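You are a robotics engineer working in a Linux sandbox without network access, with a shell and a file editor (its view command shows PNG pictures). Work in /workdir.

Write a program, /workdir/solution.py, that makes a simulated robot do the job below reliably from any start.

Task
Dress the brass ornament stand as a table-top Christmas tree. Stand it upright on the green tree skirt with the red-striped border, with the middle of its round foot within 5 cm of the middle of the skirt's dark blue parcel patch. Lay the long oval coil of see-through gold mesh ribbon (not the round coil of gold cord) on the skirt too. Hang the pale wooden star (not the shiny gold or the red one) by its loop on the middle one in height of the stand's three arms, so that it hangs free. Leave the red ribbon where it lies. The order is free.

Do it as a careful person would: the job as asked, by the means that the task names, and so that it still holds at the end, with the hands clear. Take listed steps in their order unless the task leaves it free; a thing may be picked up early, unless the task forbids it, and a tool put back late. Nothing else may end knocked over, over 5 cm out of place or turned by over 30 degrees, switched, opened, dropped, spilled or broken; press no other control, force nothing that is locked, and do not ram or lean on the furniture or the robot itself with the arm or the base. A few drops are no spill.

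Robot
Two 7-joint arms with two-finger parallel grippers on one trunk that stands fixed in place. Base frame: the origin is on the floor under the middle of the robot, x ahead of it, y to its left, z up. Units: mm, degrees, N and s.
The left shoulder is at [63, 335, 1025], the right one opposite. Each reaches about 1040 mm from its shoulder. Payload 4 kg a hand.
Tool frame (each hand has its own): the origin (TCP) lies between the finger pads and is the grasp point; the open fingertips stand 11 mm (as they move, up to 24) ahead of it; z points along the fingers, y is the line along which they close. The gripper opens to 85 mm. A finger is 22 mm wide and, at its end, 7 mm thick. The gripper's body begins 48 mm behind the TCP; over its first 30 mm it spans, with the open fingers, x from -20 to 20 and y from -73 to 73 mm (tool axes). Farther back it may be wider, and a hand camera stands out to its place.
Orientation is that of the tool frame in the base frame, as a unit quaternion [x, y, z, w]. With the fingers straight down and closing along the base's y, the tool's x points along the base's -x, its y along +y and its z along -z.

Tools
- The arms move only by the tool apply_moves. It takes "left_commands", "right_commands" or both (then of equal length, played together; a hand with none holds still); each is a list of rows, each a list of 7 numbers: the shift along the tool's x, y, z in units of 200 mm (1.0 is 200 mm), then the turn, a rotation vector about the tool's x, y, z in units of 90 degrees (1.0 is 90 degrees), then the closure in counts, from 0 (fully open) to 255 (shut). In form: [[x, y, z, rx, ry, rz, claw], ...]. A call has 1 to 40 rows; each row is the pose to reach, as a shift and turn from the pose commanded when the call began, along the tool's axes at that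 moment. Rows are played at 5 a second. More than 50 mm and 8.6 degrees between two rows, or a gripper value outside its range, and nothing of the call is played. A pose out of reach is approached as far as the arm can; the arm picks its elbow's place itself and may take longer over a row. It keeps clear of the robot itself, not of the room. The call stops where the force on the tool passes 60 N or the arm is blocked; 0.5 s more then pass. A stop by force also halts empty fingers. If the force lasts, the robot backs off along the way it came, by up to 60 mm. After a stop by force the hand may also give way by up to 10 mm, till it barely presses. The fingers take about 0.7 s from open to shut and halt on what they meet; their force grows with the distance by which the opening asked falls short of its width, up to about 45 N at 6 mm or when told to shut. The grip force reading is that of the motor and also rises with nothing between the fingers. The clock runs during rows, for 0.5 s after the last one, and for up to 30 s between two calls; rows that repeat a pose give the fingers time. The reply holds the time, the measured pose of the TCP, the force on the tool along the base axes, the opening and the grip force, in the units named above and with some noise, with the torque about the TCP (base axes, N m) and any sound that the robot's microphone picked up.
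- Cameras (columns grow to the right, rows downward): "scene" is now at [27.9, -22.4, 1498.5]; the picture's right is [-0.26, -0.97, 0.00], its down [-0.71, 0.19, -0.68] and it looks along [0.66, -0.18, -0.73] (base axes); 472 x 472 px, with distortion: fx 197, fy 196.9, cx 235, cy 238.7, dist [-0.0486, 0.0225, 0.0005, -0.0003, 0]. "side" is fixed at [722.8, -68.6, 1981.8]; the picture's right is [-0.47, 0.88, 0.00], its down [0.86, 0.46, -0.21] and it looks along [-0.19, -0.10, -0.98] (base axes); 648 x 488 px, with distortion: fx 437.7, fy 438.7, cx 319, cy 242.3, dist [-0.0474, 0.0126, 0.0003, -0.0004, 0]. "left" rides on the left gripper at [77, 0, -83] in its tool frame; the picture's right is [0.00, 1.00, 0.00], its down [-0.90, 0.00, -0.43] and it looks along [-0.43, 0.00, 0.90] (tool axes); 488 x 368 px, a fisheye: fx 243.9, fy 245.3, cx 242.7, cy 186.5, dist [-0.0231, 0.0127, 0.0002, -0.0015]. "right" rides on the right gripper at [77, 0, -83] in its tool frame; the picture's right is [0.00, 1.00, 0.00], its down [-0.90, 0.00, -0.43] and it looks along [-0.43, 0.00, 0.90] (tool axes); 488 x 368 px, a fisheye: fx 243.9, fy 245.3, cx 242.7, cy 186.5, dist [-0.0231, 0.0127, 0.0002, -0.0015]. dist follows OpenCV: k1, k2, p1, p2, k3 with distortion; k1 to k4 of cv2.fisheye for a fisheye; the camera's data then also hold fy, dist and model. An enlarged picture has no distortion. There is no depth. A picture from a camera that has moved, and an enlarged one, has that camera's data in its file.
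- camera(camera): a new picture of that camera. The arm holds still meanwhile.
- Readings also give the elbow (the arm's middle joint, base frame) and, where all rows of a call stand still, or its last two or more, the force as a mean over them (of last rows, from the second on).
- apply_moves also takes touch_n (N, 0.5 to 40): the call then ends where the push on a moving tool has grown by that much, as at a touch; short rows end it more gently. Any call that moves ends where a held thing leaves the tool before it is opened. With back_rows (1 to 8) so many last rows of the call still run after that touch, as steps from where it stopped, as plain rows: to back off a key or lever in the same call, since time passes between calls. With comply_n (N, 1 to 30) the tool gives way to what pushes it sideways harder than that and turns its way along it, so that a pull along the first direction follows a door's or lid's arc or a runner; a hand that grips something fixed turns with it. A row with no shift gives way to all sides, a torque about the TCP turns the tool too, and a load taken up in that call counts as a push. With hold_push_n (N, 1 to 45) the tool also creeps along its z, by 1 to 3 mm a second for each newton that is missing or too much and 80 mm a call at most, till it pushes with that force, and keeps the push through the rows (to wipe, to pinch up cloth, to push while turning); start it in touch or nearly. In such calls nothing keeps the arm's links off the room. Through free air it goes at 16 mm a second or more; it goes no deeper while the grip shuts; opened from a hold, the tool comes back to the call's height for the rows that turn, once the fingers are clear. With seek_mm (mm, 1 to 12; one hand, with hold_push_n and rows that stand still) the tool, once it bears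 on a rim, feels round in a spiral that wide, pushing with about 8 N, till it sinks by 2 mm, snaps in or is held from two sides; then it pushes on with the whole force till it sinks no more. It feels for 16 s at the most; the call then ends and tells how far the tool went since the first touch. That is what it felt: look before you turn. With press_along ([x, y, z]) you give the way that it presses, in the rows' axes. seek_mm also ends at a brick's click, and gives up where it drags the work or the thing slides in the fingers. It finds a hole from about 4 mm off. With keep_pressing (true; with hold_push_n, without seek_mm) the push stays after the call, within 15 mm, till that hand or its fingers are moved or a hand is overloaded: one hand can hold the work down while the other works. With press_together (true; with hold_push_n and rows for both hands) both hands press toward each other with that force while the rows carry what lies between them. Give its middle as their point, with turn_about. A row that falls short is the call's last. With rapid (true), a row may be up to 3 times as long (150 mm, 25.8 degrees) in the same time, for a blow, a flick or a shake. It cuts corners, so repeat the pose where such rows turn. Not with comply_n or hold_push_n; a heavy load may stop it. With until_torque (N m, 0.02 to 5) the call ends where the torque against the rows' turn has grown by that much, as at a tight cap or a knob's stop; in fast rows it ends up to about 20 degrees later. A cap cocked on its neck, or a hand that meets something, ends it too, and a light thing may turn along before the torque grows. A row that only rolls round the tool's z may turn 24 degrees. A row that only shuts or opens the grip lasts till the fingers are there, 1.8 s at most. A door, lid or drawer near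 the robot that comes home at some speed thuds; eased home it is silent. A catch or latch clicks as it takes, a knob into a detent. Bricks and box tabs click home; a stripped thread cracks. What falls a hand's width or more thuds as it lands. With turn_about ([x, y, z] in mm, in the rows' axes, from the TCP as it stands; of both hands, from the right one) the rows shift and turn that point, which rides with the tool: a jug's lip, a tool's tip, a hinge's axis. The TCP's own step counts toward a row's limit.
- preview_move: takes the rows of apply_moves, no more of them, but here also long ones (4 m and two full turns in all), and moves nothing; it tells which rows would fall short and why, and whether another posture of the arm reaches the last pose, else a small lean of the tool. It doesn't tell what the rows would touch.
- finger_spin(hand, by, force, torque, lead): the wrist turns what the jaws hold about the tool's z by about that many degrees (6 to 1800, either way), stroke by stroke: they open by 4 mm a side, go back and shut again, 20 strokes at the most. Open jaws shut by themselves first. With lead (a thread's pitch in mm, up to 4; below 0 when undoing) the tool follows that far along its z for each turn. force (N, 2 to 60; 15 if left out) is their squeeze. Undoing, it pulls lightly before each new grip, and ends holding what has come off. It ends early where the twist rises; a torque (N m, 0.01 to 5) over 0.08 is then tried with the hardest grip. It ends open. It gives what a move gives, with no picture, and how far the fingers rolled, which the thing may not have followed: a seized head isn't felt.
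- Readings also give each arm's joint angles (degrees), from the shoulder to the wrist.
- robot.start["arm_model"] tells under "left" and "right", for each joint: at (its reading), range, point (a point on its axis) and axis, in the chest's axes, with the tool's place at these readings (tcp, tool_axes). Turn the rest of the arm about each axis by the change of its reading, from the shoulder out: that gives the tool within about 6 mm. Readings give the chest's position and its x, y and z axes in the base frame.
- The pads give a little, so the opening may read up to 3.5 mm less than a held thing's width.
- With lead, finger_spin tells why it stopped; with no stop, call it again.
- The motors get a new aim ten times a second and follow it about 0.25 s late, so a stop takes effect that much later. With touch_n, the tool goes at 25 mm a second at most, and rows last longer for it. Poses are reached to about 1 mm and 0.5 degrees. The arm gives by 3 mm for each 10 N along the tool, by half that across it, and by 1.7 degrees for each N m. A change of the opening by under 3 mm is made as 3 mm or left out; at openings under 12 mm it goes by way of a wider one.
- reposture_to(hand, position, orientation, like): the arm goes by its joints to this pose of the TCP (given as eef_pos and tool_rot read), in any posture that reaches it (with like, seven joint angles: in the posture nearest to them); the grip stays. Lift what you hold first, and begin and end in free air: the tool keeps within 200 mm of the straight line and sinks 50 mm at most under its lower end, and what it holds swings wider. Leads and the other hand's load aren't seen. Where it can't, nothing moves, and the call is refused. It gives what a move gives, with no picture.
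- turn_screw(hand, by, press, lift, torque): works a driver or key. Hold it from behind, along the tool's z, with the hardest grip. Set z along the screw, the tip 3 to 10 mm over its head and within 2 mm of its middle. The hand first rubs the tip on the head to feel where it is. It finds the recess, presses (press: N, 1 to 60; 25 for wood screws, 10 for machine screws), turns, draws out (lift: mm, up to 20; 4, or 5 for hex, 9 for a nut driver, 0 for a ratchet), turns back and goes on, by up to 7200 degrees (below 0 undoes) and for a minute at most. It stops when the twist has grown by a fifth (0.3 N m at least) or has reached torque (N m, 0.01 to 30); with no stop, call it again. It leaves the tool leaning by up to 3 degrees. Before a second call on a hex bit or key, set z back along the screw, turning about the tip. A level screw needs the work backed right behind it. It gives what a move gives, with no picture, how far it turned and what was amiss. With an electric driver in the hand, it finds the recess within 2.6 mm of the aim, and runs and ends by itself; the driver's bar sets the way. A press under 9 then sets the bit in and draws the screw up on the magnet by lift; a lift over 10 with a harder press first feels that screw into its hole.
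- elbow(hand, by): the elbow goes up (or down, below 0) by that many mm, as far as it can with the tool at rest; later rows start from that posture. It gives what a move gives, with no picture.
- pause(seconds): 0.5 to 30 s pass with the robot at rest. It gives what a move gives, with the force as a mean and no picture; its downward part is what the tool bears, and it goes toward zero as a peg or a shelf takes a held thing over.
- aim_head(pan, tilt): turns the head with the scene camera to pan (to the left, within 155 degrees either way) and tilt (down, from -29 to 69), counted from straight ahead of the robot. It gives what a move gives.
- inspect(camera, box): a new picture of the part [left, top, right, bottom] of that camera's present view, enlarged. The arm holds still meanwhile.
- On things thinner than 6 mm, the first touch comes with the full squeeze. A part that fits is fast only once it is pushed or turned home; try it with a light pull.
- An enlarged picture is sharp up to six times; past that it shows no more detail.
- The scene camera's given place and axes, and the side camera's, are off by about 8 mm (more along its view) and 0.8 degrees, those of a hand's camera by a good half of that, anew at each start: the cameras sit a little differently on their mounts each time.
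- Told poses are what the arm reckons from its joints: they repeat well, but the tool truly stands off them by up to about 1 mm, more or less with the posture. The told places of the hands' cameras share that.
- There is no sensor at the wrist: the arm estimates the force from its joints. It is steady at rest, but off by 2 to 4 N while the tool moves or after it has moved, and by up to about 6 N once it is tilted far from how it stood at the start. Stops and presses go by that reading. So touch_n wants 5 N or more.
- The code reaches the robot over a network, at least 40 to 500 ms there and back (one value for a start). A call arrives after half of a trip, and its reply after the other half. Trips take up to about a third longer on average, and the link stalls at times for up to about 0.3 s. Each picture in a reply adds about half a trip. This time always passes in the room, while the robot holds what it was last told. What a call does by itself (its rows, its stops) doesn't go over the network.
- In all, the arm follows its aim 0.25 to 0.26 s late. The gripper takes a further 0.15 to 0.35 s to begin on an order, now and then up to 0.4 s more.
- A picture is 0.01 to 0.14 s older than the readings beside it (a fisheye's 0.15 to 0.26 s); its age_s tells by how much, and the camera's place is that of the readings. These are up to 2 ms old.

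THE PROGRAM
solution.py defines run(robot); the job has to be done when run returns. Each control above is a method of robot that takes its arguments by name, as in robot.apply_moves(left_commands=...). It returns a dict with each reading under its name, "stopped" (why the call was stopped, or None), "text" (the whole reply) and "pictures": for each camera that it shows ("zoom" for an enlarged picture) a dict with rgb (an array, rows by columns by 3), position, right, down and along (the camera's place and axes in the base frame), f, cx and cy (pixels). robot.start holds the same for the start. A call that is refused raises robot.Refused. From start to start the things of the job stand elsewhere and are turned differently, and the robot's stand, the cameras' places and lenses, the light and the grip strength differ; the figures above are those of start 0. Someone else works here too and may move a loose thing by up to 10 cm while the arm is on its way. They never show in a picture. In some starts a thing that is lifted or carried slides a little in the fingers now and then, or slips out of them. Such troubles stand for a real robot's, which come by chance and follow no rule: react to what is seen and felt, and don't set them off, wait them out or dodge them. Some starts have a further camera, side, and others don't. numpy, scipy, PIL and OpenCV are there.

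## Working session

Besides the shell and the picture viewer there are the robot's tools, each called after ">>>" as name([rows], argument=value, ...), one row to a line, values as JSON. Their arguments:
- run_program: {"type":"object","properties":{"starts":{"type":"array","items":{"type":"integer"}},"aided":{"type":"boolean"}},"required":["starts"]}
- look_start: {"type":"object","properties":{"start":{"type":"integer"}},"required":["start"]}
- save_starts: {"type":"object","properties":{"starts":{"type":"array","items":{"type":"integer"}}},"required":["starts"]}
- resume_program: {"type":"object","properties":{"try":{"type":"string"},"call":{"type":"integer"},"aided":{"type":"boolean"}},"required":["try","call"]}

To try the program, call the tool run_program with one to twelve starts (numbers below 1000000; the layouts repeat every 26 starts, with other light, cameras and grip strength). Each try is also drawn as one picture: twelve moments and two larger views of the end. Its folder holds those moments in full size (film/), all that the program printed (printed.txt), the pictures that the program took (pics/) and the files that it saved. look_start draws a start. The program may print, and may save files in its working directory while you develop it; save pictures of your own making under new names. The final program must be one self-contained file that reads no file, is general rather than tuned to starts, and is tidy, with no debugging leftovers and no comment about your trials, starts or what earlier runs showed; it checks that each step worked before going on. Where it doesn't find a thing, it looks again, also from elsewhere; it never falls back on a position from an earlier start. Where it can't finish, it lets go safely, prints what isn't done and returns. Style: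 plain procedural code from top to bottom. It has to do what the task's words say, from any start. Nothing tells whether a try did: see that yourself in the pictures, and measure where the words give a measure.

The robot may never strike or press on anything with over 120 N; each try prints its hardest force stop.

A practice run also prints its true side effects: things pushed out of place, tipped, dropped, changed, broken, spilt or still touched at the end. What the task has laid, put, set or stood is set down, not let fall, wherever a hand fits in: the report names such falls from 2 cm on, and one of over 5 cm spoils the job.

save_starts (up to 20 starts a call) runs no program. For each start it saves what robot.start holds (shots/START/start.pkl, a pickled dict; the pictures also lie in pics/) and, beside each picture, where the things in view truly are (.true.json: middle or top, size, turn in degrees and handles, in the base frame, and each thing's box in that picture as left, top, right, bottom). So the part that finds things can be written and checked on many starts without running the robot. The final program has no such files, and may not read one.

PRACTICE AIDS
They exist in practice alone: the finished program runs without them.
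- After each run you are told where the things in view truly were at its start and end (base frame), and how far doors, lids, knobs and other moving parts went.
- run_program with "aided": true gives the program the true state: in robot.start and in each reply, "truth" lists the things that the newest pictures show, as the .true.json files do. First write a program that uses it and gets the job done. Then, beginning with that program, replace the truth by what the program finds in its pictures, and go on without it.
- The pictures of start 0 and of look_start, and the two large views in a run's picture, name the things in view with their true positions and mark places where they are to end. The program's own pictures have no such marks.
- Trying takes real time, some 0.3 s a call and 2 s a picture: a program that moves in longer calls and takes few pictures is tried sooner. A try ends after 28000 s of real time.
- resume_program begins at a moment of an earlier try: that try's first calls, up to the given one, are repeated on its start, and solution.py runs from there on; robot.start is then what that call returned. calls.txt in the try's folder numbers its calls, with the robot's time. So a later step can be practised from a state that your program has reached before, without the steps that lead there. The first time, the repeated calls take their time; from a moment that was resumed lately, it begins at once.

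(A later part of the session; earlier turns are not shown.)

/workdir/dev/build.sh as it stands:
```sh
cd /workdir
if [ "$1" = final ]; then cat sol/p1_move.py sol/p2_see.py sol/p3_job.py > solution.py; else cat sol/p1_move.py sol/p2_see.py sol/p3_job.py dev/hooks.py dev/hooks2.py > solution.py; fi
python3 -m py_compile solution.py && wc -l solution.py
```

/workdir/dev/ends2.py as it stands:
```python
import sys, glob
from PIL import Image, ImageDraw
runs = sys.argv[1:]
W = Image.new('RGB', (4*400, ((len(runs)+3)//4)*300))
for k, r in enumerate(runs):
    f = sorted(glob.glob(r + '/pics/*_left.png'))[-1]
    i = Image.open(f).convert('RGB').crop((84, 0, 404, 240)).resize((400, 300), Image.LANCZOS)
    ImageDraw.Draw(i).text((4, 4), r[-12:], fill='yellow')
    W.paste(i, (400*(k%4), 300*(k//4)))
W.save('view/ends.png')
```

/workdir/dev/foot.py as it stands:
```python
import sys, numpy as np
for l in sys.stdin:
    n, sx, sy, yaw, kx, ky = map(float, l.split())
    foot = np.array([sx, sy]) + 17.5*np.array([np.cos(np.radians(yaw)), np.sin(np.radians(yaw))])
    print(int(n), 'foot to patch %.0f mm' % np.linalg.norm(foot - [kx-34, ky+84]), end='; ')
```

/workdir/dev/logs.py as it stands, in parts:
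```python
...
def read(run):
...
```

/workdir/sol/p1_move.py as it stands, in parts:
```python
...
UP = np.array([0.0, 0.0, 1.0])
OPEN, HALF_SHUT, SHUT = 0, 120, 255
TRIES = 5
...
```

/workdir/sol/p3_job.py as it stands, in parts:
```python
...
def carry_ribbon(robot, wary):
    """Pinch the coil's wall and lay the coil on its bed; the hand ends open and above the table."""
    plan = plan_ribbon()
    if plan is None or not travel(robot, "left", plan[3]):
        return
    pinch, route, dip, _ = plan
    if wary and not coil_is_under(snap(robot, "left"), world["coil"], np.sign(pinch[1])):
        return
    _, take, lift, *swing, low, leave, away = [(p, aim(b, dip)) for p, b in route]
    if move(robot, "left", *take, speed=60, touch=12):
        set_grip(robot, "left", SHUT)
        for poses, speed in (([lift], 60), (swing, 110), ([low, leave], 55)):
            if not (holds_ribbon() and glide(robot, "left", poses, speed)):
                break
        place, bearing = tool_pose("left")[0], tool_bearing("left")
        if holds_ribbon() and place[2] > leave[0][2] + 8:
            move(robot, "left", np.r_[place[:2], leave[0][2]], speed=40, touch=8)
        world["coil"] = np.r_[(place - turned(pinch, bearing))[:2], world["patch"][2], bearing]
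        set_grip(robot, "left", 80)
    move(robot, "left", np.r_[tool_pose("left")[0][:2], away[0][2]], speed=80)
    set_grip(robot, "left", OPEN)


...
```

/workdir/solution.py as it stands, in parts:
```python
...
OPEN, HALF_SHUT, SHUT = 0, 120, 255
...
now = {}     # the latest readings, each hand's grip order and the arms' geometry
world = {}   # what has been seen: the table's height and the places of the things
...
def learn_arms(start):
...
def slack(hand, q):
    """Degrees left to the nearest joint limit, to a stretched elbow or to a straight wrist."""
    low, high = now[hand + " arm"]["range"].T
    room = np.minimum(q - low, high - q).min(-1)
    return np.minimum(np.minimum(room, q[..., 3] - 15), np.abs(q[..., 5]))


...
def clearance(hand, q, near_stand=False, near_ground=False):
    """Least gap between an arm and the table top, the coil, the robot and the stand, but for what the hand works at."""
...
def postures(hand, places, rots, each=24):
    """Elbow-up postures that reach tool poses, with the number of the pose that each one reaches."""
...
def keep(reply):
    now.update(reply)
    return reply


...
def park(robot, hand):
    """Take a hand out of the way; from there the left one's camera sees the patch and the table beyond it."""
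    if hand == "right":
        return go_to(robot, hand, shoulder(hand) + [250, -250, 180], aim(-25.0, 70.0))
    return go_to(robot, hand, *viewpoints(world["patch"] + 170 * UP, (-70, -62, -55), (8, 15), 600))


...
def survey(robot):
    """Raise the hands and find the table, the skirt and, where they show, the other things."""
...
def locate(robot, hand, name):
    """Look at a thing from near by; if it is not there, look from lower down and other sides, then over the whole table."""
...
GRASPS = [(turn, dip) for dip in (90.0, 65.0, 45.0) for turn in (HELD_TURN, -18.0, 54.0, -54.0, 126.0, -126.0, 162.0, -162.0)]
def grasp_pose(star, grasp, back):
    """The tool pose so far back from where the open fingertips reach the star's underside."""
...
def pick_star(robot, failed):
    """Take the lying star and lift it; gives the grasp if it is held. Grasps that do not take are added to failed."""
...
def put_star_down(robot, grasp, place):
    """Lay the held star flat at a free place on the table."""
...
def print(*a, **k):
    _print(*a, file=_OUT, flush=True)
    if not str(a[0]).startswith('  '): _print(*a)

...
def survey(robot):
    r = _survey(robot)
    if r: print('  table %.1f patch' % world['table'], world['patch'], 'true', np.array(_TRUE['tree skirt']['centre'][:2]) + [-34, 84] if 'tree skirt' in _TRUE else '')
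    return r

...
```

```bash
cd /workdir && cat > dev/tilt.py <<'E'

def _run(robot):
    now.clear(); world.clear(); keep(robot.start); learn_arms(robot.start)
    now["left grip"] = now["right grip"] = OPEN
    survey(robot); park(robot, "left")
    global choose_grasp
    done = []
    def choose_grasp(failed):
        G = [g for g in GRASPS if g[1] == 65 and g not in done]
        q, index = postures("right", *zip(*(grasp_pose(world["star"], grasp, 30) for grasp in G)), each=12)
        room = np.minimum(clearance("right", q), 4) + np.minimum(slack("right", q), 15)
        g = G[index[np.argmax(room + 0.01 * np.abs([G[i][0] for i in index]))]]
        done.append(g); return g
    home = None
    for k in range(5):
        if not locate(robot, "right", "star"): break
        home = world["star"][:3] if home is None else home
        g = pick_star(robot, [])
        print('grasp', done[-1], 'held', g, now['right_opening'])
        if g: put_star_down(robot, g, home)
E
bash dev/build.sh >/dev/null && cat dev/tilt.py >> solution.py && python3 -m py_compile solution.py
```

```text
(no output)
```

>>> run_program(starts=[199,194,196], aided=true)

```text
start 199: the program ran to its end; ended at 238 s after 112 calls; force stops 0; side effects: none; picture: runs/068_start199/film.png
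truly, at the start (base frame, mm): brass ornament stand middle [729.0, -311.0, 952.0], turned -127.0 degrees; tree skirt middle [776.0, 65.0, 766.0], its own corners [[629.0, -86.0, 771.0], [630.0, -86.0, 776.0], [629.0, -86.0, 762.0], [629.0, -86.0, 767.0]], 26% lying open; gold wired mesh ribbon middle [758.0, 381.0, 792.0], its own corners [[620.0, 375.0, 760.0], [620.0, 375.0, 823.0], [781.0, 442.0, 823.0], [781.0, 442.0, 760.0]], 14% lying open; wooden star ornament middle [480.0, -103.0, 764.0], turned 180.0 degrees; middle arm of the stand top [787.0, -340.0, 1022.0], turned 78.0 degrees
truly, at the end (base frame, mm): brass ornament stand middle [729.0, -311.0, 952.0], turned -127.0 degrees; tree skirt middle [776.0, 65.0, 766.0], its own corners [[629.0, -86.0, 771.0], [630.0, -86.0, 776.0], [629.0, -86.0, 762.0], [629.0, -86.0, 767.0]], 26% lying open; gold wired mesh ribbon middle [758.0, 381.0, 792.0], its own corners [[620.0, 375.0, 760.0], [620.0, 375.0, 823.0], [781.0, 442.0, 823.0], [781.0, 442.0, 760.0]], 14% lying open; wooden star ornament middle [478.0, -11.0, 764.0], turned -131.0 degrees; middle arm of the stand top [787.0, -340.0, 1022.0], turned 78.0 degrees; right back drawer middle [604.0, -42.0, 584.0], slid to 0.0 (shut 0.0, open 320.0); gold cord garland middle [564.0, 647.0, 765.0]; red ribbon middle [696.0, 481.0, 762.0], its own corners [[925.0, 512.0, 767.0], [925.0, 449.0, 767.0], [463.0, 449.0, 762.0], [463.0, 512.0, 762.0]], 38% lying open
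truly, parts that move: right back drawer slides from 0 (shut) to 320 (open) mm: 0 at the start, 0 to 0 on the way, 0 at the end
grasp (162.0, 65.0) held (162.0, 65.0) 76.2
grasp (-162.0, 65.0) held (-162.0, 65.0) 76.2
grasp (126.0, 65.0) held (126.0, 65.0) 76.2
grasp (-126.0, 65.0) held (-126.0, 65.0) 76.2
grasp (54.0, 65.0) held None 45.2
cpu 40 s

start 194: the program ran to its end; ended at 271 s after 114 calls; force stops 0; side effects: none; picture: runs/068_start194/film.png
truly, at the start (base frame, mm): brass ornament stand middle [569.0, -385.0, 952.0], turned 129.0 degrees; tree skirt middle [726.0, 65.0, 766.0], its own corners [[579.0, -86.0, 771.0], [580.0, -86.0, 776.0], [579.0, -86.0, 762.0], [579.0, -86.0, 767.0]], 26% lying open; gold wired mesh ribbon middle [708.0, 381.0, 792.0], its own corners [[570.0, 375.0, 760.0], [570.0, 375.0, 823.0], [731.0, 442.0, 823.0], [731.0, 442.0, 760.0]], 14% lying open; wooden star ornament middle [430.0, -103.0, 764.0], turned 180.0 degrees; middle arm of the stand top [527.0, -434.0, 1022.0], turned -26.0 degrees
truly, at the end (base frame, mm): brass ornament stand middle [569.0, -385.0, 952.0], turned 129.0 degrees; tree skirt middle [726.0, 65.0, 766.0], its own corners [[579.0, -86.0, 771.0], [580.0, -86.0, 776.0], [579.0, -86.0, 762.0], [579.0, -86.0, 767.0]], 26% lying open; gold wired mesh ribbon middle [708.0, 381.0, 792.0], its own corners [[570.0, 375.0, 760.0], [570.0, 375.0, 823.0], [731.0, 442.0, 823.0], [731.0, 442.0, 760.0]], 14% lying open; wooden star ornament middle [452.0, -95.0, 764.0], turned -120.0 degrees; middle arm of the stand top [527.0, -434.0, 1022.0], turned -26.0 degrees; right back drawer middle [554.0, -42.0, 584.0], slid to 0.0 (shut 0.0, open 320.0); gold cord garland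 middle [514.0, 647.0, 765.0]; red ribbon middle [646.0, 481.0, 762.0], its own corners [[875.0, 512.0, 767.0], [875.0, 449.0, 767.0], [413.0, 449.0, 762.0], [413.0, 512.0, 762.0]], 38% lying open
truly, parts that move: right back drawer slides from 0 (shut) to 320 (open) mm: 0 at the start, 0 to 0 on the way, 0 at the end
grasp (162.0, 65.0) held (162.0, 65.0) 76.0
grasp (-162.0, 65.0) held (-162.0, 65.0) 76.0
grasp (126.0, 65.0) held (126.0, 65.0) 76.0
grasp (-126.0, 65.0) held (-126.0, 65.0) 76.0
grasp (-54.0, 65.0) held (-54.0, 65.0) 76.0
cpu 40 s

start 196: the program ran to its end; ended at 264 s after 118 calls; force stops 0; side effects: none; picture: runs/068_start196/film.png
truly, at the start (base frame, mm): brass ornament stand middle [556.0, -444.0, 952.0], turned 68.0 degrees; tree skirt middle [676.0, 65.0, 766.0], its own corners [[529.0, -86.0, 771.0], [530.0, -86.0, 776.0], [529.0, -86.0, 762.0], [529.0, -86.0, 767.0]], 26% lying open; gold wired mesh ribbon middle [658.0, 381.0, 792.0], its own corners [[520.0, 375.0, 760.0], [520.0, 375.0, 823.0], [681.0, 442.0, 823.0], [681.0, 442.0, 760.0]], 14% lying open; wooden star ornament middle [380.0, -103.0, 764.0], turned 180.0 degrees; middle arm of the stand top [493.0, -432.0, 1022.0], turned -87.0 degrees
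truly, at the end (base frame, mm): brass ornament stand middle [556.0, -444.0, 952.0], turned 68.0 degrees; tree skirt middle [676.0, 65.0, 766.0], its own corners [[529.0, -86.0, 771.0], [530.0, -86.0, 776.0], [529.0, -86.0, 762.0], [529.0, -86.0, 767.0]], 26% lying open; gold wired mesh ribbon middle [658.0, 381.0, 792.0], its own corners [[520.0, 375.0, 760.0], [520.0, 375.0, 823.0], [681.0, 442.0, 823.0], [681.0, 442.0, 760.0]], 14% lying open; wooden star ornament middle [400.0, -92.0, 764.0], turned -120.0 degrees; middle arm of the stand top [493.0, -432.0, 1022.0], turned -87.0 degrees; right back drawer middle [504.0, -42.0, 584.0], slid to 0.0 (shut 0.0, open 320.0); gold cord garland middle [464.0, 647.0, 765.0]; red ribbon middle [596.0, 481.0, 762.0], its own corners [[825.0, 512.0, 767.0], [825.0, 449.0, 767.0], [363.0, 449.0, 762.0], [363.0, 512.0, 762.0]], 38% lying open; pine cone ornament middle [375.0, 830.0, 810.0], turned -90.0 degrees; pine cone ornament middle [450.0, 830.0, 810.0], turned -90.0 degrees; banded green bauble middle [668.0, 575.0, 798.0], turned -135.0 degrees; matte green bauble middle [668.0, 646.0, 798.0], turned -135.0 degrees; silver bell ornament middle [525.0, 830.0, 806.0], turned -90.0 degrees
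truly, parts that move: right back drawer slides from 0 (shut) to 320 (open) mm: 0 at the start, 0 to 0 on the way, 0 at the end
grasp (-162.0, 65.0) held (-162.0, 65.0) 76.0
grasp (162.0, 65.0) held (162.0, 65.0) 76.0
grasp (126.0, 65.0) held (126.0, 65.0) 76.0
grasp (-126.0, 65.0) held (-126.0, 65.0) 76.0
grasp (-54.0, 65.0) held (-54.0, 65.0) 76.0
cpu 39 s
```

```bash
cd /workdir && tail -32 runs/068_start199/trace.txt | cut -c1-220
```

```text
grasp (-126.0, 65.0) held (-126.0, 65.0) 76.2
  > put_star_down (-126.0, 65.0) 
      ## TRUE 92 wooden star ornament [537.0, -74.0, 850.0] -> [570.0, -94.0, 900.0] -143.0 91
   #92 t192 repost r p[552, -74, 914] q[9, 50, -26, 60, 5, 82, 155] F[-1.2, -2.5, 2.2] o76.2/27  
      ## TRUE 93 wooden star ornament [570.0, -94.0, 900.0] -> [468.0, -97.0, 840.0] 150.0 90
   #93 t195 repost r p[482, -75, 854] q[18, 39, 3, 95, -33, 55, 120] F[-2.4, -1.5, -1.0] o76.2/26  
      ## TRUE 94 wooden star ornament [468.0, -97.0, 840.0] -> [467.0, -98.0, 764.0] 150.0 90
   #94 t200 apply_ r p[482, -75, 778] q[16, 47, 1, 97, -37, 46, 127] F[-1.8, -2.8, 2.7] o76.2/27 stopped in row 23 (right hand): the force on the tool changed by as much as was asked; the commanded pose now lies on the r
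   #95 t202 apply_ r p[482, -75, 778] q[16, 47, 1, 97, -37, 46, 127] F[-1.8, -2.4, 1.8] o85.3/0  
   #96 t204 apply_ r p[482, -74, 856] q[17, 39, 2, 94, -33, 55, 120] F[-3.9, -1.8, 0.4] o85.3/0  
  < put_star_down None t204
  > locate right star 
   #97 t207 repost r p[498, -130, 944] q[21, 28, 10, 91, -22, 64, 104] F[-0.8, 0.1, -1.6] o85.3/0  
    @ find_star [478.3 -77.2 760.6 240.2   0.    0. ] 0.99 ok err [-0.2  0.8  0.6  0.2]
  < locate True t207
  > pick_star [] 
   #100 t213 repost r p[473, -113, 917] q[27, 32, 6, 89, -10, 65, 46] F[-0.9, -0.5, 0.8] o85.3/0  
   #101 t216 repost r p[461, -95, 899] q[34, 35, 2, 86, 3, 68, -13] F[-3.1, -0.4, 1.1] o85.3/0  
   #102 t220 repost r p[459, -70, 888] q[40, 39, -1, 84, 15, 69, -70] F[0.0, -0.1, -0.3] o85.3/0  
   #103 t224 repost r p[462, -32, 884] q[48, 42, -3, 81, 26, 71, -128] F[-0.1, 0.8, -0.3] o85.3/0  
    @ find_star [478.4 -77.1 759.7 240.3   0.    0. ] 0.97 ok err [-0.1  1.  -0.3  0.3]
   #106 t227 apply_ r p[476, -62, 814] q[45, 47, -3, 88, 29, 59, -131] F[1.0, 0.1, 1.5] o85.3/0  
    @ find_star [478.8 -77.9 758.8 240.    0.    0. ] 0.99 ok err [ 0.3  0.2 -1.2  0. ]
   #108 t229 apply_ r p[480, -70, 796] q[44, 48, -2, 89, 30, 57, -132] F[-1.5, -0.3, 2.1] o85.3/0  
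   #109 t233 apply_ r p[484, -78, 774] q[44, 50, -1, 90, 30, 54, -132] F[-3.0, 0.1, 1.5] o85.3/0 stopped in row 18 (right hand): the force on the tool changed by as much as was asked; the commanded pose now lies on the r
   #110 t234 apply_ r p[483, -77, 778] q[44, 50, -1, 90, 30, 54, -132] F[-0.3, -0.4, 0.8] o85.3/0  
   #111 t236 apply_ r p[483, -76, 778] q[44, 50, -1, 90, 30, 54, -132] F[-0.3, -0.3, 1.4] o76.2/27  
      ## TRUE 112 wooden star ornament [468.0, -98.0, 764.0] -> [478.0, -11.0, 764.0] -131.0 90
   #112 t238 apply_ r p[466, -41, 861] q[48, 43, -2, 84, 26, 67, -129] F[0.5, -0.7, 0.2] o45.2/0 stopped in row 11 (right hand): the held thing left the tool; the commanded pose is now the measured one 
  < pick_star None t238
grasp (54.0, 65.0) held None 45.2
cpu 40 s
```

```bash
cd /workdir && sed -i 's/^OPEN, HALF_SHUT, SHUT = 0, 120, 255/OPEN, AJAR, HALF_SHUT, SHUT = 0, 80, 120, 255/' sol/p1_move.py && sed -i 's/set_grip(robot, "left", 80)/set_grip(robot, "left", AJAR)/' sol/p3_job.py && bash dev/build.sh final && python3 - <<'E'
import ast,re
s=open('/workdir/solution.py').read(); t=ast.parse(s)
names=[n.name for n in t.body if isinstance(n,ast.FunctionDef)]
for n in t.body:
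    if isinstance(n,ast.Assign):
        names+=[x.id for x in ast.walk(n.targets[0]) if isinstance(x,ast.Name)]
print([n for n in names if len(re.findall(r'\b%s\b'%n,s))<2])
for f in t.body:
    if isinstance(f,ast.FunctionDef):
        st={x.id for x in ast.walk(f) if isinstance(x,ast.Name) and isinstance(x.ctx,ast.Store)}|{a.arg for a in f.args.args}
        ld={x.id for x in ast.walk(f) if isinstance(x,ast.Name) and isinstance(x.ctx,ast.Load)}
        if st-ld-{'_'}: print(f.name,st-ld-{'_'})
print(max(len(l) for l in s.split('\n')))
E
cp solution.py dev/final_v20.py; rm -rf sol_v20; cp -r sol sol_v20
```

```text
1288 solution.py
[]
135
```

>>> run_program(starts=[202,203,204,205,206,207,208,209,210,211,212,213])

```text
start 202: the program ran to its end; ended at 473 s after 224 calls; force stops 0; side effects: none; picture: runs/069_start202/film.png
truly, at the start (base frame, mm): brass ornament stand middle [798.0, -410.0, 952.0], turned 59.0 degrees; tree skirt middle [776.0, 65.0, 766.0], its own corners [[629.0, -86.0, 771.0], [630.0, -86.0, 776.0], [629.0, -86.0, 762.0], [629.0, -86.0, 767.0]], 26% lying open; gold wired mesh ribbon middle [758.0, 381.0, 792.0], its own corners [[620.0, 375.0, 760.0], [620.0, 375.0, 823.0], [781.0, 442.0, 823.0], [781.0, 442.0, 760.0]], 14% lying open; wooden star ornament middle [480.0, -103.0, 764.0], turned 180.0 degrees; middle arm of the stand top [737.0, -388.0, 1022.0], turned -96.0 degrees
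truly, at the end (base frame, mm): brass ornament stand middle [774.0, 147.0, 962.0], turned 142.0 degrees; tree skirt middle [776.0, 65.0, 766.0], its own corners [[629.0, -86.0, 771.0], [630.0, -86.0, 776.0], [629.0, -86.0, 762.0], [629.0, -86.0, 767.0]], 26% lying open; gold wired mesh ribbon middle [614.0, 113.0, 806.0], its own corners [[674.0, -16.0, 771.0], [674.0, -16.0, 834.0], [535.0, 107.0, 841.0], [537.0, 108.0, 778.0]], 15% lying open; wooden star ornament middle [743.0, 84.0, 978.0], turned -19.0 degrees; middle arm of the stand top [744.0, 89.0, 1032.0], turned -13.0 degrees; gold cord garland middle [564.0, 647.0, 765.0]; red ribbon middle [696.0, 481.0, 762.0], its own corners [[925.0, 512.0, 767.0], [925.0, 449.0, 767.0], [463.0, 449.0, 762.0], [463.0, 512.0, 762.0]], 38% lying open
truly, parts that move: right back drawer slides from 0 (shut) to 320 (open) mm: 0 at the start, 0 to 0 on the way, 0 at the end; middle back drawer slides from 0 (shut) to 320 (open) mm: 0 at the start, 0 to 0 on the way, 0 at the end

start 203: the program ran to its end; ended at 347 s after 185 calls; force stops 0; side effects: none; picture: runs/069_start203/film.png
truly, at the start (base frame, mm): brass ornament stand middle [580.0, -595.0, 952.0], turned 79.0 degrees; tree skirt middle [726.0, -35.0, 766.0], its own corners [[579.0, -186.0, 771.0], [580.0, -186.0, 776.0], [579.0, -186.0, 762.0], [579.0, -186.0, 767.0]], 26% lying open; gold wired mesh ribbon middle [708.0, 281.0, 792.0], its own corners [[570.0, 275.0, 760.0], [570.0, 275.0, 823.0], [731.0, 342.0, 823.0], [731.0, 342.0, 760.0]], 14% lying open; wooden star ornament middle [430.0, -203.0, 764.0], turned 180.0 degrees; middle arm of the stand top [515.0, -596.0, 1022.0], turned -76.0 degrees
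truly, at the end (base frame, mm): brass ornament stand middle [718.0, 48.0, 962.0], turned 143.0 degrees; tree skirt middle [726.0, -35.0, 766.0], its own corners [[579.0, -186.0, 771.0], [580.0, -186.0, 776.0], [579.0, -186.0, 762.0], [579.0, -186.0, 767.0]], 26% lying open; gold wired mesh ribbon middle [557.0, 18.0, 806.0], its own corners [[615.0, -111.0, 771.0], [616.0, -110.0, 834.0], [477.0, 12.0, 841.0], [481.0, 14.0, 778.0]], 15% lying open; wooden star ornament middle [689.0, -12.0, 978.0], turned -11.0 degrees; middle arm of the stand top [690.0, -10.0, 1032.0], turned -12.0 degrees; gold cord garland middle [514.0, 547.0, 765.0]; red ribbon middle [646.0, 381.0, 762.0], its own corners [[875.0, 412.0, 767.0], [875.0, 349.0, 767.0], [413.0, 349.0, 762.0], [413.0, 412.0, 762.0]], 38% lying open; pine cone ornament middle [425.0, 730.0, 810.0], turned -90.0 degrees; pine cone ornament middle [500.0, 730.0, 810.0], turned -90.0 degrees; banded green bauble middle [718.0, 475.0, 798.0], turned -135.0 degrees; matte green bauble middle [718.0, 546.0, 798.0], turned -135.0 degrees; silver bell ornament middle [575.0, 730.0, 806.0], turned -90.0 degrees; shiny green bauble middle [718.0, 616.0, 798.0], turned -135.0 degrees; gold bell ornament middle [650.0, 730.0, 806.0], turned -90.0 degrees; banded silver bauble middle [789.0, 475.0, 798.0], turned -135.0 degrees; matte silver bauble middle [789.0, 546.0, 798.0], turned -135.0 degrees
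truly, parts that move: right back drawer slides from 0 (shut) to 320 (open) mm: 0 at the start, 0 to 0 on the way, 0 at the end; middle back drawer slides from 0 (shut) to 320 (open) mm: 0 at the start, 0 to 0 on the way, 0 at the end

start 204: the program ran to its end; ended at 338 s after 174 calls; force stops 0; side effects: none; picture: runs/069_start204/film.png
truly, at the start (base frame, mm): brass ornament stand middle [471.0, -336.0, 952.0], turned 3.0 degrees; tree skirt middle [726.0, 15.0, 766.0], its own corners [[579.0, -136.0, 771.0], [580.0, -136.0, 776.0], [579.0, -136.0, 762.0], [579.0, -136.0, 767.0]], 26% lying open; gold wired mesh ribbon middle [708.0, 331.0, 792.0], its own corners [[570.0, 325.0, 760.0], [570.0, 325.0, 823.0], [731.0, 392.0, 823.0], [731.0, 392.0, 760.0]], 14% lying open; wooden star ornament middle [430.0, -153.0, 764.0], turned 180.0 degrees; middle arm of the stand top [456.0, -274.0, 1022.0], turned -152.0 degrees
truly, at the end (base frame, mm): brass ornament stand middle [721.0, 97.0, 962.0], turned 136.0 degrees; tree skirt middle [726.0, 15.0, 766.0], its own corners [[579.0, -136.0, 771.0], [580.0, -136.0, 776.0], [579.0, -136.0, 762.0], [579.0, -136.0, 767.0]], 26% lying open; gold wired mesh ribbon middle [564.0, 70.0, 805.0], its own corners [[621.0, -59.0, 771.0], [621.0, -59.0, 834.0], [483.0, 65.0, 841.0], [486.0, 67.0, 778.0]], 15% lying open; wooden star ornament middle [685.0, 43.0, 978.0], turned -18.0 degrees; middle arm of the stand top [685.0, 43.0, 1032.0], turned -19.0 degrees; gold cord garland middle [514.0, 597.0, 765.0]; red ribbon middle [646.0, 431.0, 762.0], its own corners [[875.0, 462.0, 767.0], [875.0, 399.0, 767.0], [413.0, 399.0, 762.0], [413.0, 462.0, 762.0]], 38% lying open
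truly, parts that move: right back drawer slides from 0 (shut) to 320 (open) mm: 0 at the start, 0 to 0 on the way, 0 at the end; middle back drawer slides from 0 (shut) to 320 (open) mm: 0 at the start, 0 to 0 on the way, 0 at the end

start 205: the program ran to its end; ended at 383 s after 226 calls; force stops 0; side effects: none; picture: runs/069_start205/film.png
truly, at the start (base frame, mm): brass ornament stand middle [575.0, -451.0, 952.0], turned -46.0 degrees; tree skirt middle [726.0, 65.0, 766.0], its own corners [[579.0, -86.0, 771.0], [580.0, -86.0, 776.0], [579.0, -86.0, 762.0], [579.0, -86.0, 767.0]], 26% lying open; gold wired mesh ribbon middle [708.0, 381.0, 792.0], its own corners [[570.0, 375.0, 760.0], [570.0, 375.0, 823.0], [731.0, 442.0, 823.0], [731.0, 442.0, 760.0]], 14% lying open; wooden star ornament middle [430.0, -103.0, 764.0], turned 180.0 degrees; middle arm of the stand top [612.0, -398.0, 1022.0], turned 159.0 degrees
truly, at the end (base frame, mm): brass ornament stand middle [716.0, 146.0, 962.0], turned 146.0 degrees; tree skirt middle [726.0, 65.0, 766.0], its own corners [[579.0, -86.0, 771.0], [580.0, -86.0, 776.0], [579.0, -86.0, 762.0], [579.0, -86.0, 767.0]], 26% lying open; gold wired mesh ribbon middle [565.0, 92.0, 806.0], its own corners [[634.0, -32.0, 771.0], [635.0, -32.0, 834.0], [492.0, 76.0, 841.0], [486.0, 75.0, 778.0]], 16% lying open; wooden star ornament middle [690.0, 88.0, 978.0], turned -9.0 degrees; middle arm of the stand top [690.0, 87.0, 1032.0], turned -9.0 degrees; gold cord garland middle [514.0, 647.0, 765.0]; red ribbon middle [646.0, 481.0, 762.0], its own corners [[875.0, 512.0, 767.0], [875.0, 449.0, 767.0], [413.0, 449.0, 762.0], [413.0, 512.0, 762.0]], 38% lying open
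truly, parts that move: right back drawer slides from 0 (shut) to 320 (open) mm: 0 at the start, 0 to 0 on the way, 0 at the end; middle back drawer slides from 0 (shut) to 320 (open) mm: 0 at the start, 0 to 0 on the way, 0 at the end

start 206: the program ran to its end; ended at 359 s after 168 calls; force stops 0; side effects: none; picture: runs/069_start206/film.png
truly, at the start (base frame, mm): brass ornament stand middle [733.0, -443.0, 952.0], turned 159.0 degrees; tree skirt middle [726.0, 15.0, 766.0], its own corners [[579.0, -136.0, 771.0], [580.0, -136.0, 776.0], [579.0, -136.0, 762.0], [579.0, -136.0, 767.0]], 26% lying open; gold wired mesh ribbon middle [708.0, 331.0, 792.0], its own corners [[570.0, 325.0, 760.0], [570.0, 325.0, 823.0], [731.0, 392.0, 823.0], [731.0, 392.0, 760.0]], 14% lying open; wooden star ornament middle [430.0, -153.0, 764.0], turned 180.0 degrees; middle arm of the stand top [721.0, -506.0, 1022.0], turned 4.0 degrees
truly, at the end (base frame, mm): brass ornament stand middle [720.0, 98.0, 962.0], turned 141.0 degrees; tree skirt middle [726.0, 15.0, 766.0], its own corners [[579.0, -136.0, 771.0], [580.0, -136.0, 776.0], [579.0, -136.0, 762.0], [579.0, -136.0, 767.0]], 26% lying open; gold wired mesh ribbon middle [565.0, 61.0, 806.0], its own corners [[623.0, -68.0, 771.0], [624.0, -68.0, 834.0], [489.0, 56.0, 841.0], [490.0, 56.0, 778.0]], 15% lying open; wooden star ornament middle [690.0, 42.0, 978.0], turned -14.0 degrees; middle arm of the stand top [689.0, 41.0, 1032.0], turned -14.0 degrees; gold cord garland middle [514.0, 597.0, 765.0]; red ribbon middle [646.0, 431.0, 762.0], its own corners [[875.0, 462.0, 767.0], [875.0, 399.0, 767.0], [413.0, 399.0, 762.0], [413.0, 462.0, 762.0]], 38% lying open
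truly, parts that move: right back drawer slides from 0 (shut) to 320 (open) mm: 0 at the start, 0 to 0 on the way, 0 at the end; middle back drawer slides from 0 (shut) to 320 (open) mm: 0 at the start, 0 to 0 on the way, 0 at the end

start 207: the program ran to its end; ended at 355 s after 184 calls; force stops 0; side effects: none; picture: runs/069_start207/film.png
truly, at the start (base frame, mm): brass ornament stand middle [502.0, -530.0, 952.0], turned 5.0 degrees; tree skirt middle [726.0, 15.0, 766.0], its own corners [[579.0, -136.0, 771.0], [580.0, -136.0, 776.0], [579.0, -136.0, 762.0], [579.0, -136.0, 767.0]], 26% lying open; gold wired mesh ribbon middle [708.0, 331.0, 792.0], its own corners [[570.0, 325.0, 760.0], [570.0, 325.0, 823.0], [731.0, 392.0, 823.0], [731.0, 392.0, 760.0]], 14% lying open; wooden star ornament middle [430.0, -153.0, 764.0], turned 180.0 degrees; middle arm of the stand top [484.0, -468.0, 1022.0], turned -150.0 degrees
truly, at the end (base frame, mm): brass ornament stand middle [724.0, 94.0, 962.0], turned 142.0 degrees; tree skirt middle [726.0, 15.0, 766.0], its own corners [[579.0, -136.0, 771.0], [580.0, -136.0, 776.0], [579.0, -136.0, 762.0], [579.0, -136.0, 767.0]], 26% lying open; gold wired mesh ribbon middle [567.0, 53.0, 806.0], its own corners [[616.0, -79.0, 773.0], [622.0, -77.0, 836.0], [491.0, 49.0, 841.0], [493.0, 50.0, 778.0]], 15% lying open; wooden star ornament middle [695.0, 38.0, 978.0], turned -16.0 degrees; middle arm of the stand top [694.0, 36.0, 1032.0], turned -13.0 degrees; gold cord garland middle [514.0, 597.0, 765.0]; red ribbon middle [646.0, 431.0, 762.0], its own corners [[875.0, 462.0, 767.0], [875.0, 399.0, 767.0], [413.0, 399.0, 762.0], [413.0, 462.0, 762.0]], 38% lying open
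truly, parts that move: right back drawer slides from 0 (shut) to 320 (open) mm: 0 at the start, 0 to 0 on the way, 0 at the end; middle back drawer slides from 0 (shut) to 320 (open) mm: 0 at the start, 0 to 0 on the way, 0 at the end

start 208: the program ran to its end; ended at 440 s after 221 calls; force stops 0; side effects: none; picture: runs/069_start208/film.png
truly, at the start (base frame, mm): brass ornament stand middle [489.0, -442.0, 952.0], turned -144.0 degrees; tree skirt middle [726.0, 65.0, 766.0], its own corners [[579.0, -86.0, 771.0], [580.0, -86.0, 776.0], [579.0, -86.0, 762.0], [579.0, -86.0, 767.0]], 26% lying open; gold wired mesh ribbon middle [708.0, 381.0, 792.0], its own corners [[570.0, 375.0, 760.0], [570.0, 375.0, 823.0], [731.0, 442.0, 823.0], [731.0, 442.0, 760.0]], 14% lying open; wooden star ornament middle [430.0, -103.0, 764.0], turned 180.0 degrees; middle arm of the stand top [536.0, -486.0, 1022.0], turned 61.0 degrees
truly, at the end (base frame, mm): brass ornament stand middle [722.0, 150.0, 962.0], turned 144.0 degrees; tree skirt middle [726.0, 65.0, 766.0], its own corners [[579.0, -86.0, 771.0], [580.0, -86.0, 776.0], [579.0, -86.0, 762.0], [579.0, -86.0, 767.0]], 26% lying open; gold wired mesh ribbon middle [576.0, 92.0, 805.0], its own corners [[646.0, -31.0, 771.0], [646.0, -31.0, 834.0], [502.0, 78.0, 841.0], [498.0, 77.0, 778.0]], 16% lying open; wooden star ornament middle [695.0, 92.0, 978.0], turned -12.0 degrees; middle arm of the stand top [695.0, 92.0, 1032.0], turned -11.0 degrees; gold cord garland middle [514.0, 647.0, 765.0]; red ribbon middle [646.0, 481.0, 762.0], its own corners [[875.0, 512.0, 767.0], [875.0, 449.0, 767.0], [413.0, 449.0, 762.0], [413.0, 512.0, 762.0]], 38% lying open
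truly, parts that move: right back drawer slides from 0 (shut) to 320 (open) mm: 0 at the start, 0 to 0 on the way, 0 at the end; middle back drawer slides from 0 (shut) to 320 (open) mm: 0 at the start, 0 to 0 on the way, 0 at the end

start 209: the program ran to its end; ended at 458 s after 217 calls; force stops 0; side effects: none; picture: runs/069_start209/film.png
truly, at the start (base frame, mm): brass ornament stand middle [462.0, -524.0, 952.0], turned -170.0 degrees; tree skirt middle [726.0, -35.0, 766.0], its own corners [[579.0, -186.0, 771.0], [580.0, -186.0, 776.0], [579.0, -186.0, 762.0], [579.0, -186.0, 767.0]], 26% lying open; gold wired mesh ribbon middle [708.0, 281.0, 792.0], its own corners [[570.0, 275.0, 760.0], [570.0, 275.0, 823.0], [731.0, 342.0, 823.0], [731.0, 342.0, 760.0]], 14% lying open; wooden star ornament middle [430.0, -203.0, 764.0], turned 180.0 degrees; middle arm of the stand top [485.0, -584.0, 1022.0], turned 35.0 degrees
truly, at the end (base frame, mm): brass ornament stand middle [722.0, 45.0, 962.0], turned 144.0 degrees; tree skirt middle [726.0, -35.0, 766.0], its own corners [[579.0, -186.0, 771.0], [580.0, -186.0, 776.0], [579.0, -186.0, 762.0], [579.0, -186.0, 767.0]], 26% lying open; gold wired mesh ribbon middle [562.0, 15.0, 806.0], its own corners [[621.0, -114.0, 771.0], [621.0, -114.0, 834.0], [481.0, 9.0, 841.0], [483.0, 11.0, 778.0]], 15% lying open; wooden star ornament middle [696.0, -12.0, 978.0], turned -12.0 degrees; middle arm of the stand top [695.0, -14.0, 1032.0], turned -11.0 degrees; gold cord garland middle [514.0, 547.0, 765.0]; red ribbon middle [646.0, 381.0, 762.0], its own corners [[875.0, 412.0, 767.0], [875.0, 349.0, 767.0], [413.0, 349.0, 762.0], [413.0, 412.0, 762.0]], 38% lying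 open; pine cone ornament middle [425.0, 730.0, 810.0], turned -90.0 degrees; pine cone ornament middle [500.0, 730.0, 810.0], turned -90.0 degrees; banded green bauble middle [718.0, 475.0, 798.0], turned -135.0 degrees; silver bell ornament middle [575.0, 730.0, 806.0], turned -90.0 degrees; matte green bauble middle [718.0, 546.0, 798.0], turned -135.0 degrees
truly, parts that move: right back drawer slides from 0 (shut) to 320 (open) mm: 0 at the start, 0 to 0 on the way, 0 at the end; middle back drawer slides from 0 (shut) to 320 (open) mm: 0 at the start, 0 to 0 on the way, 0 at the end

start 210: the program ran to its end; ended at 422 s after 220 calls; force stops 0; side effects: none; picture: runs/069_start210/film.png
truly, at the start (base frame, mm): brass ornament stand middle [541.0, -463.0, 952.0], turned -89.0 degrees; tree skirt middle [776.0, -35.0, 766.0], its own corners [[629.0, -186.0, 771.0], [630.0, -186.0, 776.0], [629.0, -186.0, 762.0], [629.0, -186.0, 767.0]], 26% lying open; gold wired mesh ribbon middle [758.0, 281.0, 792.0], its own corners [[620.0, 275.0, 760.0], [620.0, 275.0, 823.0], [781.0, 342.0, 823.0], [781.0, 342.0, 760.0]], 14% lying open; wooden star ornament middle [480.0, -203.0, 764.0], turned 180.0 degrees; middle arm of the stand top [604.0, -450.0, 1022.0], turned 116.0 degrees
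truly, at the end (base frame, mm): brass ornament stand middle [767.0, 45.0, 962.0], turned 140.0 degrees; tree skirt middle [776.0, -35.0, 766.0], its own corners [[629.0, -186.0, 771.0], [630.0, -186.0, 776.0], [629.0, -186.0, 762.0], [629.0, -186.0, 767.0]], 26% lying open; gold wired mesh ribbon middle [606.0, 17.0, 806.0], its own corners [[651.0, -117.0, 774.0], [659.0, -116.0, 836.0], [527.0, 21.0, 841.0], [529.0, 22.0, 778.0]], 15% lying open; wooden star ornament middle [735.0, -11.0, 978.0], turned -16.0 degrees; middle arm of the stand top [735.0, -11.0, 1032.0], turned -15.0 degrees; gold cord garland middle [564.0, 547.0, 765.0]; red ribbon middle [696.0, 381.0, 762.0], its own corners [[925.0, 412.0, 767.0], [925.0, 349.0, 767.0], [463.0, 349.0, 762.0], [463.0, 412.0, 762.0]], 38% lying open
truly, parts that move: right back drawer slides from 0 (shut) to 320 (open) mm: 0 at the start, 0 to 0 on the way, 0 at the end; middle back drawer slides from 0 (shut) to 320 (open) mm: 0 at the start, 0 to 0 on the way, 0 at the end

start 211: the program ran to its end; ended at 376 s after 173 calls; force stops 0; side effects: none; picture: runs/069_start211/film.png
truly, at the start (base frame, mm): brass ornament stand middle [580.0, -359.0, 952.0], turned 32.0 degrees; tree skirt middle [676.0, 66.0, 766.0], its own corners [[529.0, -86.0, 771.0], [530.0, -85.0, 776.0], [529.0, -86.0, 762.0], [529.0, -86.0, 767.0]], 26% lying open; gold wired mesh ribbon middle [658.0, 382.0, 792.0], its own corners [[519.0, 375.0, 760.0], [519.0, 375.0, 823.0], [681.0, 442.0, 823.0], [681.0, 442.0, 760.0]], 14% lying open; wooden star ornament middle [380.0, -103.0, 764.0], turned -180.0 degrees; middle arm of the stand top [536.0, -312.0, 1022.0], turned -123.0 degrees
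truly, at the end (base frame, mm): brass ornament stand middle [673.0, 147.0, 962.0], turned 144.0 degrees; tree skirt middle [676.0, 66.0, 766.0], its own corners [[529.0, -86.0, 771.0], [530.0, -85.0, 776.0], [529.0, -86.0, 762.0], [529.0, -86.0, 767.0]], 26% lying open; gold wired mesh ribbon middle [525.0, 100.0, 805.0], its own corners [[595.0, -23.0, 771.0], [595.0, -23.0, 834.0], [451.0, 86.0, 841.0], [451.0, 87.0, 778.0]], 15% lying open; wooden star ornament middle [646.0, 91.0, 978.0], turned -12.0 degrees; middle arm of the stand top [646.0, 89.0, 1032.0], turned -11.0 degrees; gold cord garland middle [464.0, 648.0, 765.0]; red ribbon middle [596.0, 481.0, 762.0], its own corners [[825.0, 512.0, 767.0], [825.0, 449.0, 767.0], [363.0, 450.0, 762.0], [363.0, 512.0, 762.0]], 38% lying open; pine cone ornament middle [375.0, 830.0, 810.0], turned -90.0 degrees; pine cone ornament middle [450.0, 830.0, 810.0], turned -90.0 degrees; banded green bauble middle [668.0, 575.0, 798.0], turned -135.0 degrees; matte green bauble middle [668.0, 646.0, 798.0], turned -135.0 degrees; silver bell ornament middle [525.0, 830.0, 806.0], turned -90.0 degrees
truly, parts that move: right back drawer slides from 0 (shut) to 320 (open) mm: 0 at the start, 0 to 0 on the way, 0 at the end; middle back drawer slides from 0 (shut) to 320 (open) mm: 0 at the start, 0 to 0 on the way, 0 at the end

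start 212: the program ran to its end; ended at 426 s after 205 calls; force stops 0; side effects: none; picture: runs/069_start212/film.png
truly, at the start (base frame, mm): brass ornament stand middle [660.0, -540.0, 952.0], turned -23.0 degrees; tree skirt middle [776.0, 15.0, 766.0], its own corners [[629.0, -136.0, 771.0], [630.0, -136.0, 776.0], [629.0, -136.0, 762.0], [629.0, -136.0, 767.0]], 26% lying open; gold wired mesh ribbon middle [758.0, 331.0, 792.0], its own corners [[620.0, 325.0, 760.0], [620.0, 325.0, 823.0], [781.0, 392.0, 823.0], [781.0, 392.0, 760.0]], 14% lying open; wooden star ornament middle [480.0, -153.0, 764.0], turned 180.0 degrees; middle arm of the stand top [674.0, -477.0, 1022.0], turned -178.0 degrees
truly, at the end (base frame, mm): brass ornament stand middle [767.0, 102.0, 962.0], turned 130.0 degrees; tree skirt middle [776.0, 15.0, 766.0], its own corners [[629.0, -136.0, 771.0], [630.0, -136.0, 776.0], [629.0, -136.0, 762.0], [629.0, -136.0, 767.0]], 26% lying open; gold wired mesh ribbon middle [618.0, 49.0, 806.0], its own corners [[670.0, -79.0, 773.0], [674.0, -78.0, 836.0], [545.0, 35.0, 841.0], [545.0, 36.0, 778.0]], 15% lying open; wooden star ornament middle [727.0, 54.0, 978.0], turned -25.0 degrees; middle arm of the stand top [726.0, 52.0, 1032.0], turned -25.0 degrees; gold cord garland middle [564.0, 597.0, 765.0]; red ribbon middle [696.0, 431.0, 762.0], its own corners [[925.0, 462.0, 767.0], [925.0, 399.0, 767.0], [463.0, 399.0, 762.0], [463.0, 462.0, 762.0]], 38% lying open
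truly, parts that move: right back drawer slides from 0 (shut) to 320 (open) mm: 0 at the start, 0 to 0 on the way, 0 at the end; middle back drawer slides from 0 (shut) to 320 (open) mm: 0 at the start, 0 to 0 on the way, 0 at the end

start 213: the program ran to its end; ended at 342 s after 169 calls; force stops 0; side effects: none; picture: runs/069_start213/film.png
truly, at the start (base frame, mm): brass ornament stand middle [617.0, -276.0, 952.0], turned 88.0 degrees; tree skirt middle [726.0, 66.0, 766.0], its own corners [[579.0, -86.0, 771.0], [580.0, -85.0, 776.0], [579.0, -86.0, 762.0], [579.0, -86.0, 767.0]], 26% lying open; gold wired mesh ribbon middle [708.0, 382.0, 792.0], its own corners [[569.0, 375.0, 760.0], [569.0, 375.0, 823.0], [731.0, 442.0, 823.0], [731.0, 442.0, 760.0]], 14% lying open; wooden star ornament middle [430.0, -103.0, 764.0], turned -180.0 degrees; middle arm of the stand top [554.0, -287.0, 1022.0], turned -67.0 degrees
truly, at the end (base frame, mm): brass ornament stand middle [722.0, 149.0, 962.0], turned 143.0 degrees; tree skirt middle [726.0, 66.0, 766.0], its own corners [[579.0, -86.0, 771.0], [580.0, -85.0, 776.0], [579.0, -86.0, 762.0], [579.0, -86.0, 767.0]], 26% lying open; gold wired mesh ribbon middle [572.0, 95.0, 806.0], its own corners [[644.0, -28.0, 771.0], [644.0, -28.0, 834.0], [497.0, 82.0, 841.0], [495.0, 82.0, 778.0]], 16% lying open; wooden star ornament middle [693.0, 91.0, 978.0], turned -13.0 degrees; middle arm of the stand top [693.0, 91.0, 1032.0], turned -12.0 degrees; gold cord garland middle [514.0, 648.0, 765.0]; red ribbon middle [646.0, 481.0, 762.0], its own corners [[875.0, 512.0, 767.0], [875.0, 449.0, 767.0], [413.0, 450.0, 762.0], [413.0, 512.0, 762.0]], 38% lying open
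truly, parts that move: right back drawer slides from 0 (shut) to 320 (open) mm: 0 at the start, 0 to 0 on the way, 0 at the end; middle back drawer slides from 0 (shut) to 320 (open) mm: 0 at the start, 0 to 0 on the way, 0 at the end
```

```bash
cd /workdir && python3 dev/steps.py runs/069_* ; python3 dev/rise.py runs/069_*; python3 dev/ends2.py runs/069_*; python3 dev/foot.py <<'E'
202 774 147 142 776 65
203 718 48 143 726 -35
204 721 97 136 726 15
205 716 146 146 726 65
206 720 98 141 726 15
207 724 94 142 726 15
208 722 150 144 726 65
209 722 45 144 726 -35
210 767 45 140 776 -35
211 673 147 144 676 66
212 767 102 130 776 15
213 722 149 143 726 66
E
```

```text
069_start202 stand carries 1 star picks 1 RLLRrrggw18RRrrph3r3RrrRrRr4L3R3hL 
069_start203 stand carries 1 star picks 1 RLLR3ggw21r4ph4L3R3L 
069_start204 stand carries 1 star picks 1 RLLR3ggw17r4ph4L3R3hL 
069_start205 stand carries 2 star picks 1 RLLR3ggw21RRggw6RRrrph4L3R3LL 
069_start206 stand carries 1 star picks 1 RLLR3ggw18RRrrph4L3R3L 
069_start207 stand carries 1 star picks 1 RLLR3ggw21RRrrph4L3R3rL 
069_start208 stand carries 2 star picks 1 RLLR3ggw23RRggw4RRrrph4L3R3L 
069_start209 stand carries 2 star picks 1 RLLR3ggw21RRggw5RRrrph4L3R3rL 
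069_start210 stand carries 2 star picks 1 RLLR3ggw19RRggw5RRr3ph4L3R3L 
069_start211 stand carries 1 star picks 1 RLLR3ggw17RRrrph4L3R3L 
069_start212 stand carries 1 star picks 1 RLLR3ggw22r5ph4L4R3L 
069_start213 stand carries 1 star picks 1 RLLR3ggw15RRrrph4L3R3L 
202 [[]] | 203 [[]] | 204 [[(16, 0.8)]] | 205 [[(2, 2.0)], [(2, 3.8)]] | 206 [[]] | 207 [[(20, 1.2)]] | 208 [[(4, 2.4)], []] | 209 [[], []] | 210 [[], [(2, 0.8)]] | 211 [[]] | 212 [[(2, 1.9)]] | 213 [[]] | 202 foot to patch 20 mm; 203 foot to patch 15 mm; 204 foot to patch 19 mm; 205 foot to patch 12 mm; 206 foot to patch 18 mm; 207 foot to patch 19 mm; 208 foot to patch 19 mm; 209 foot to patch 17 mm; 210 foot to patch 14 mm; 211 foot to patch 18 mm; 212 foot to patch 21 mm; 213 foot to patch 19 mm; 
```

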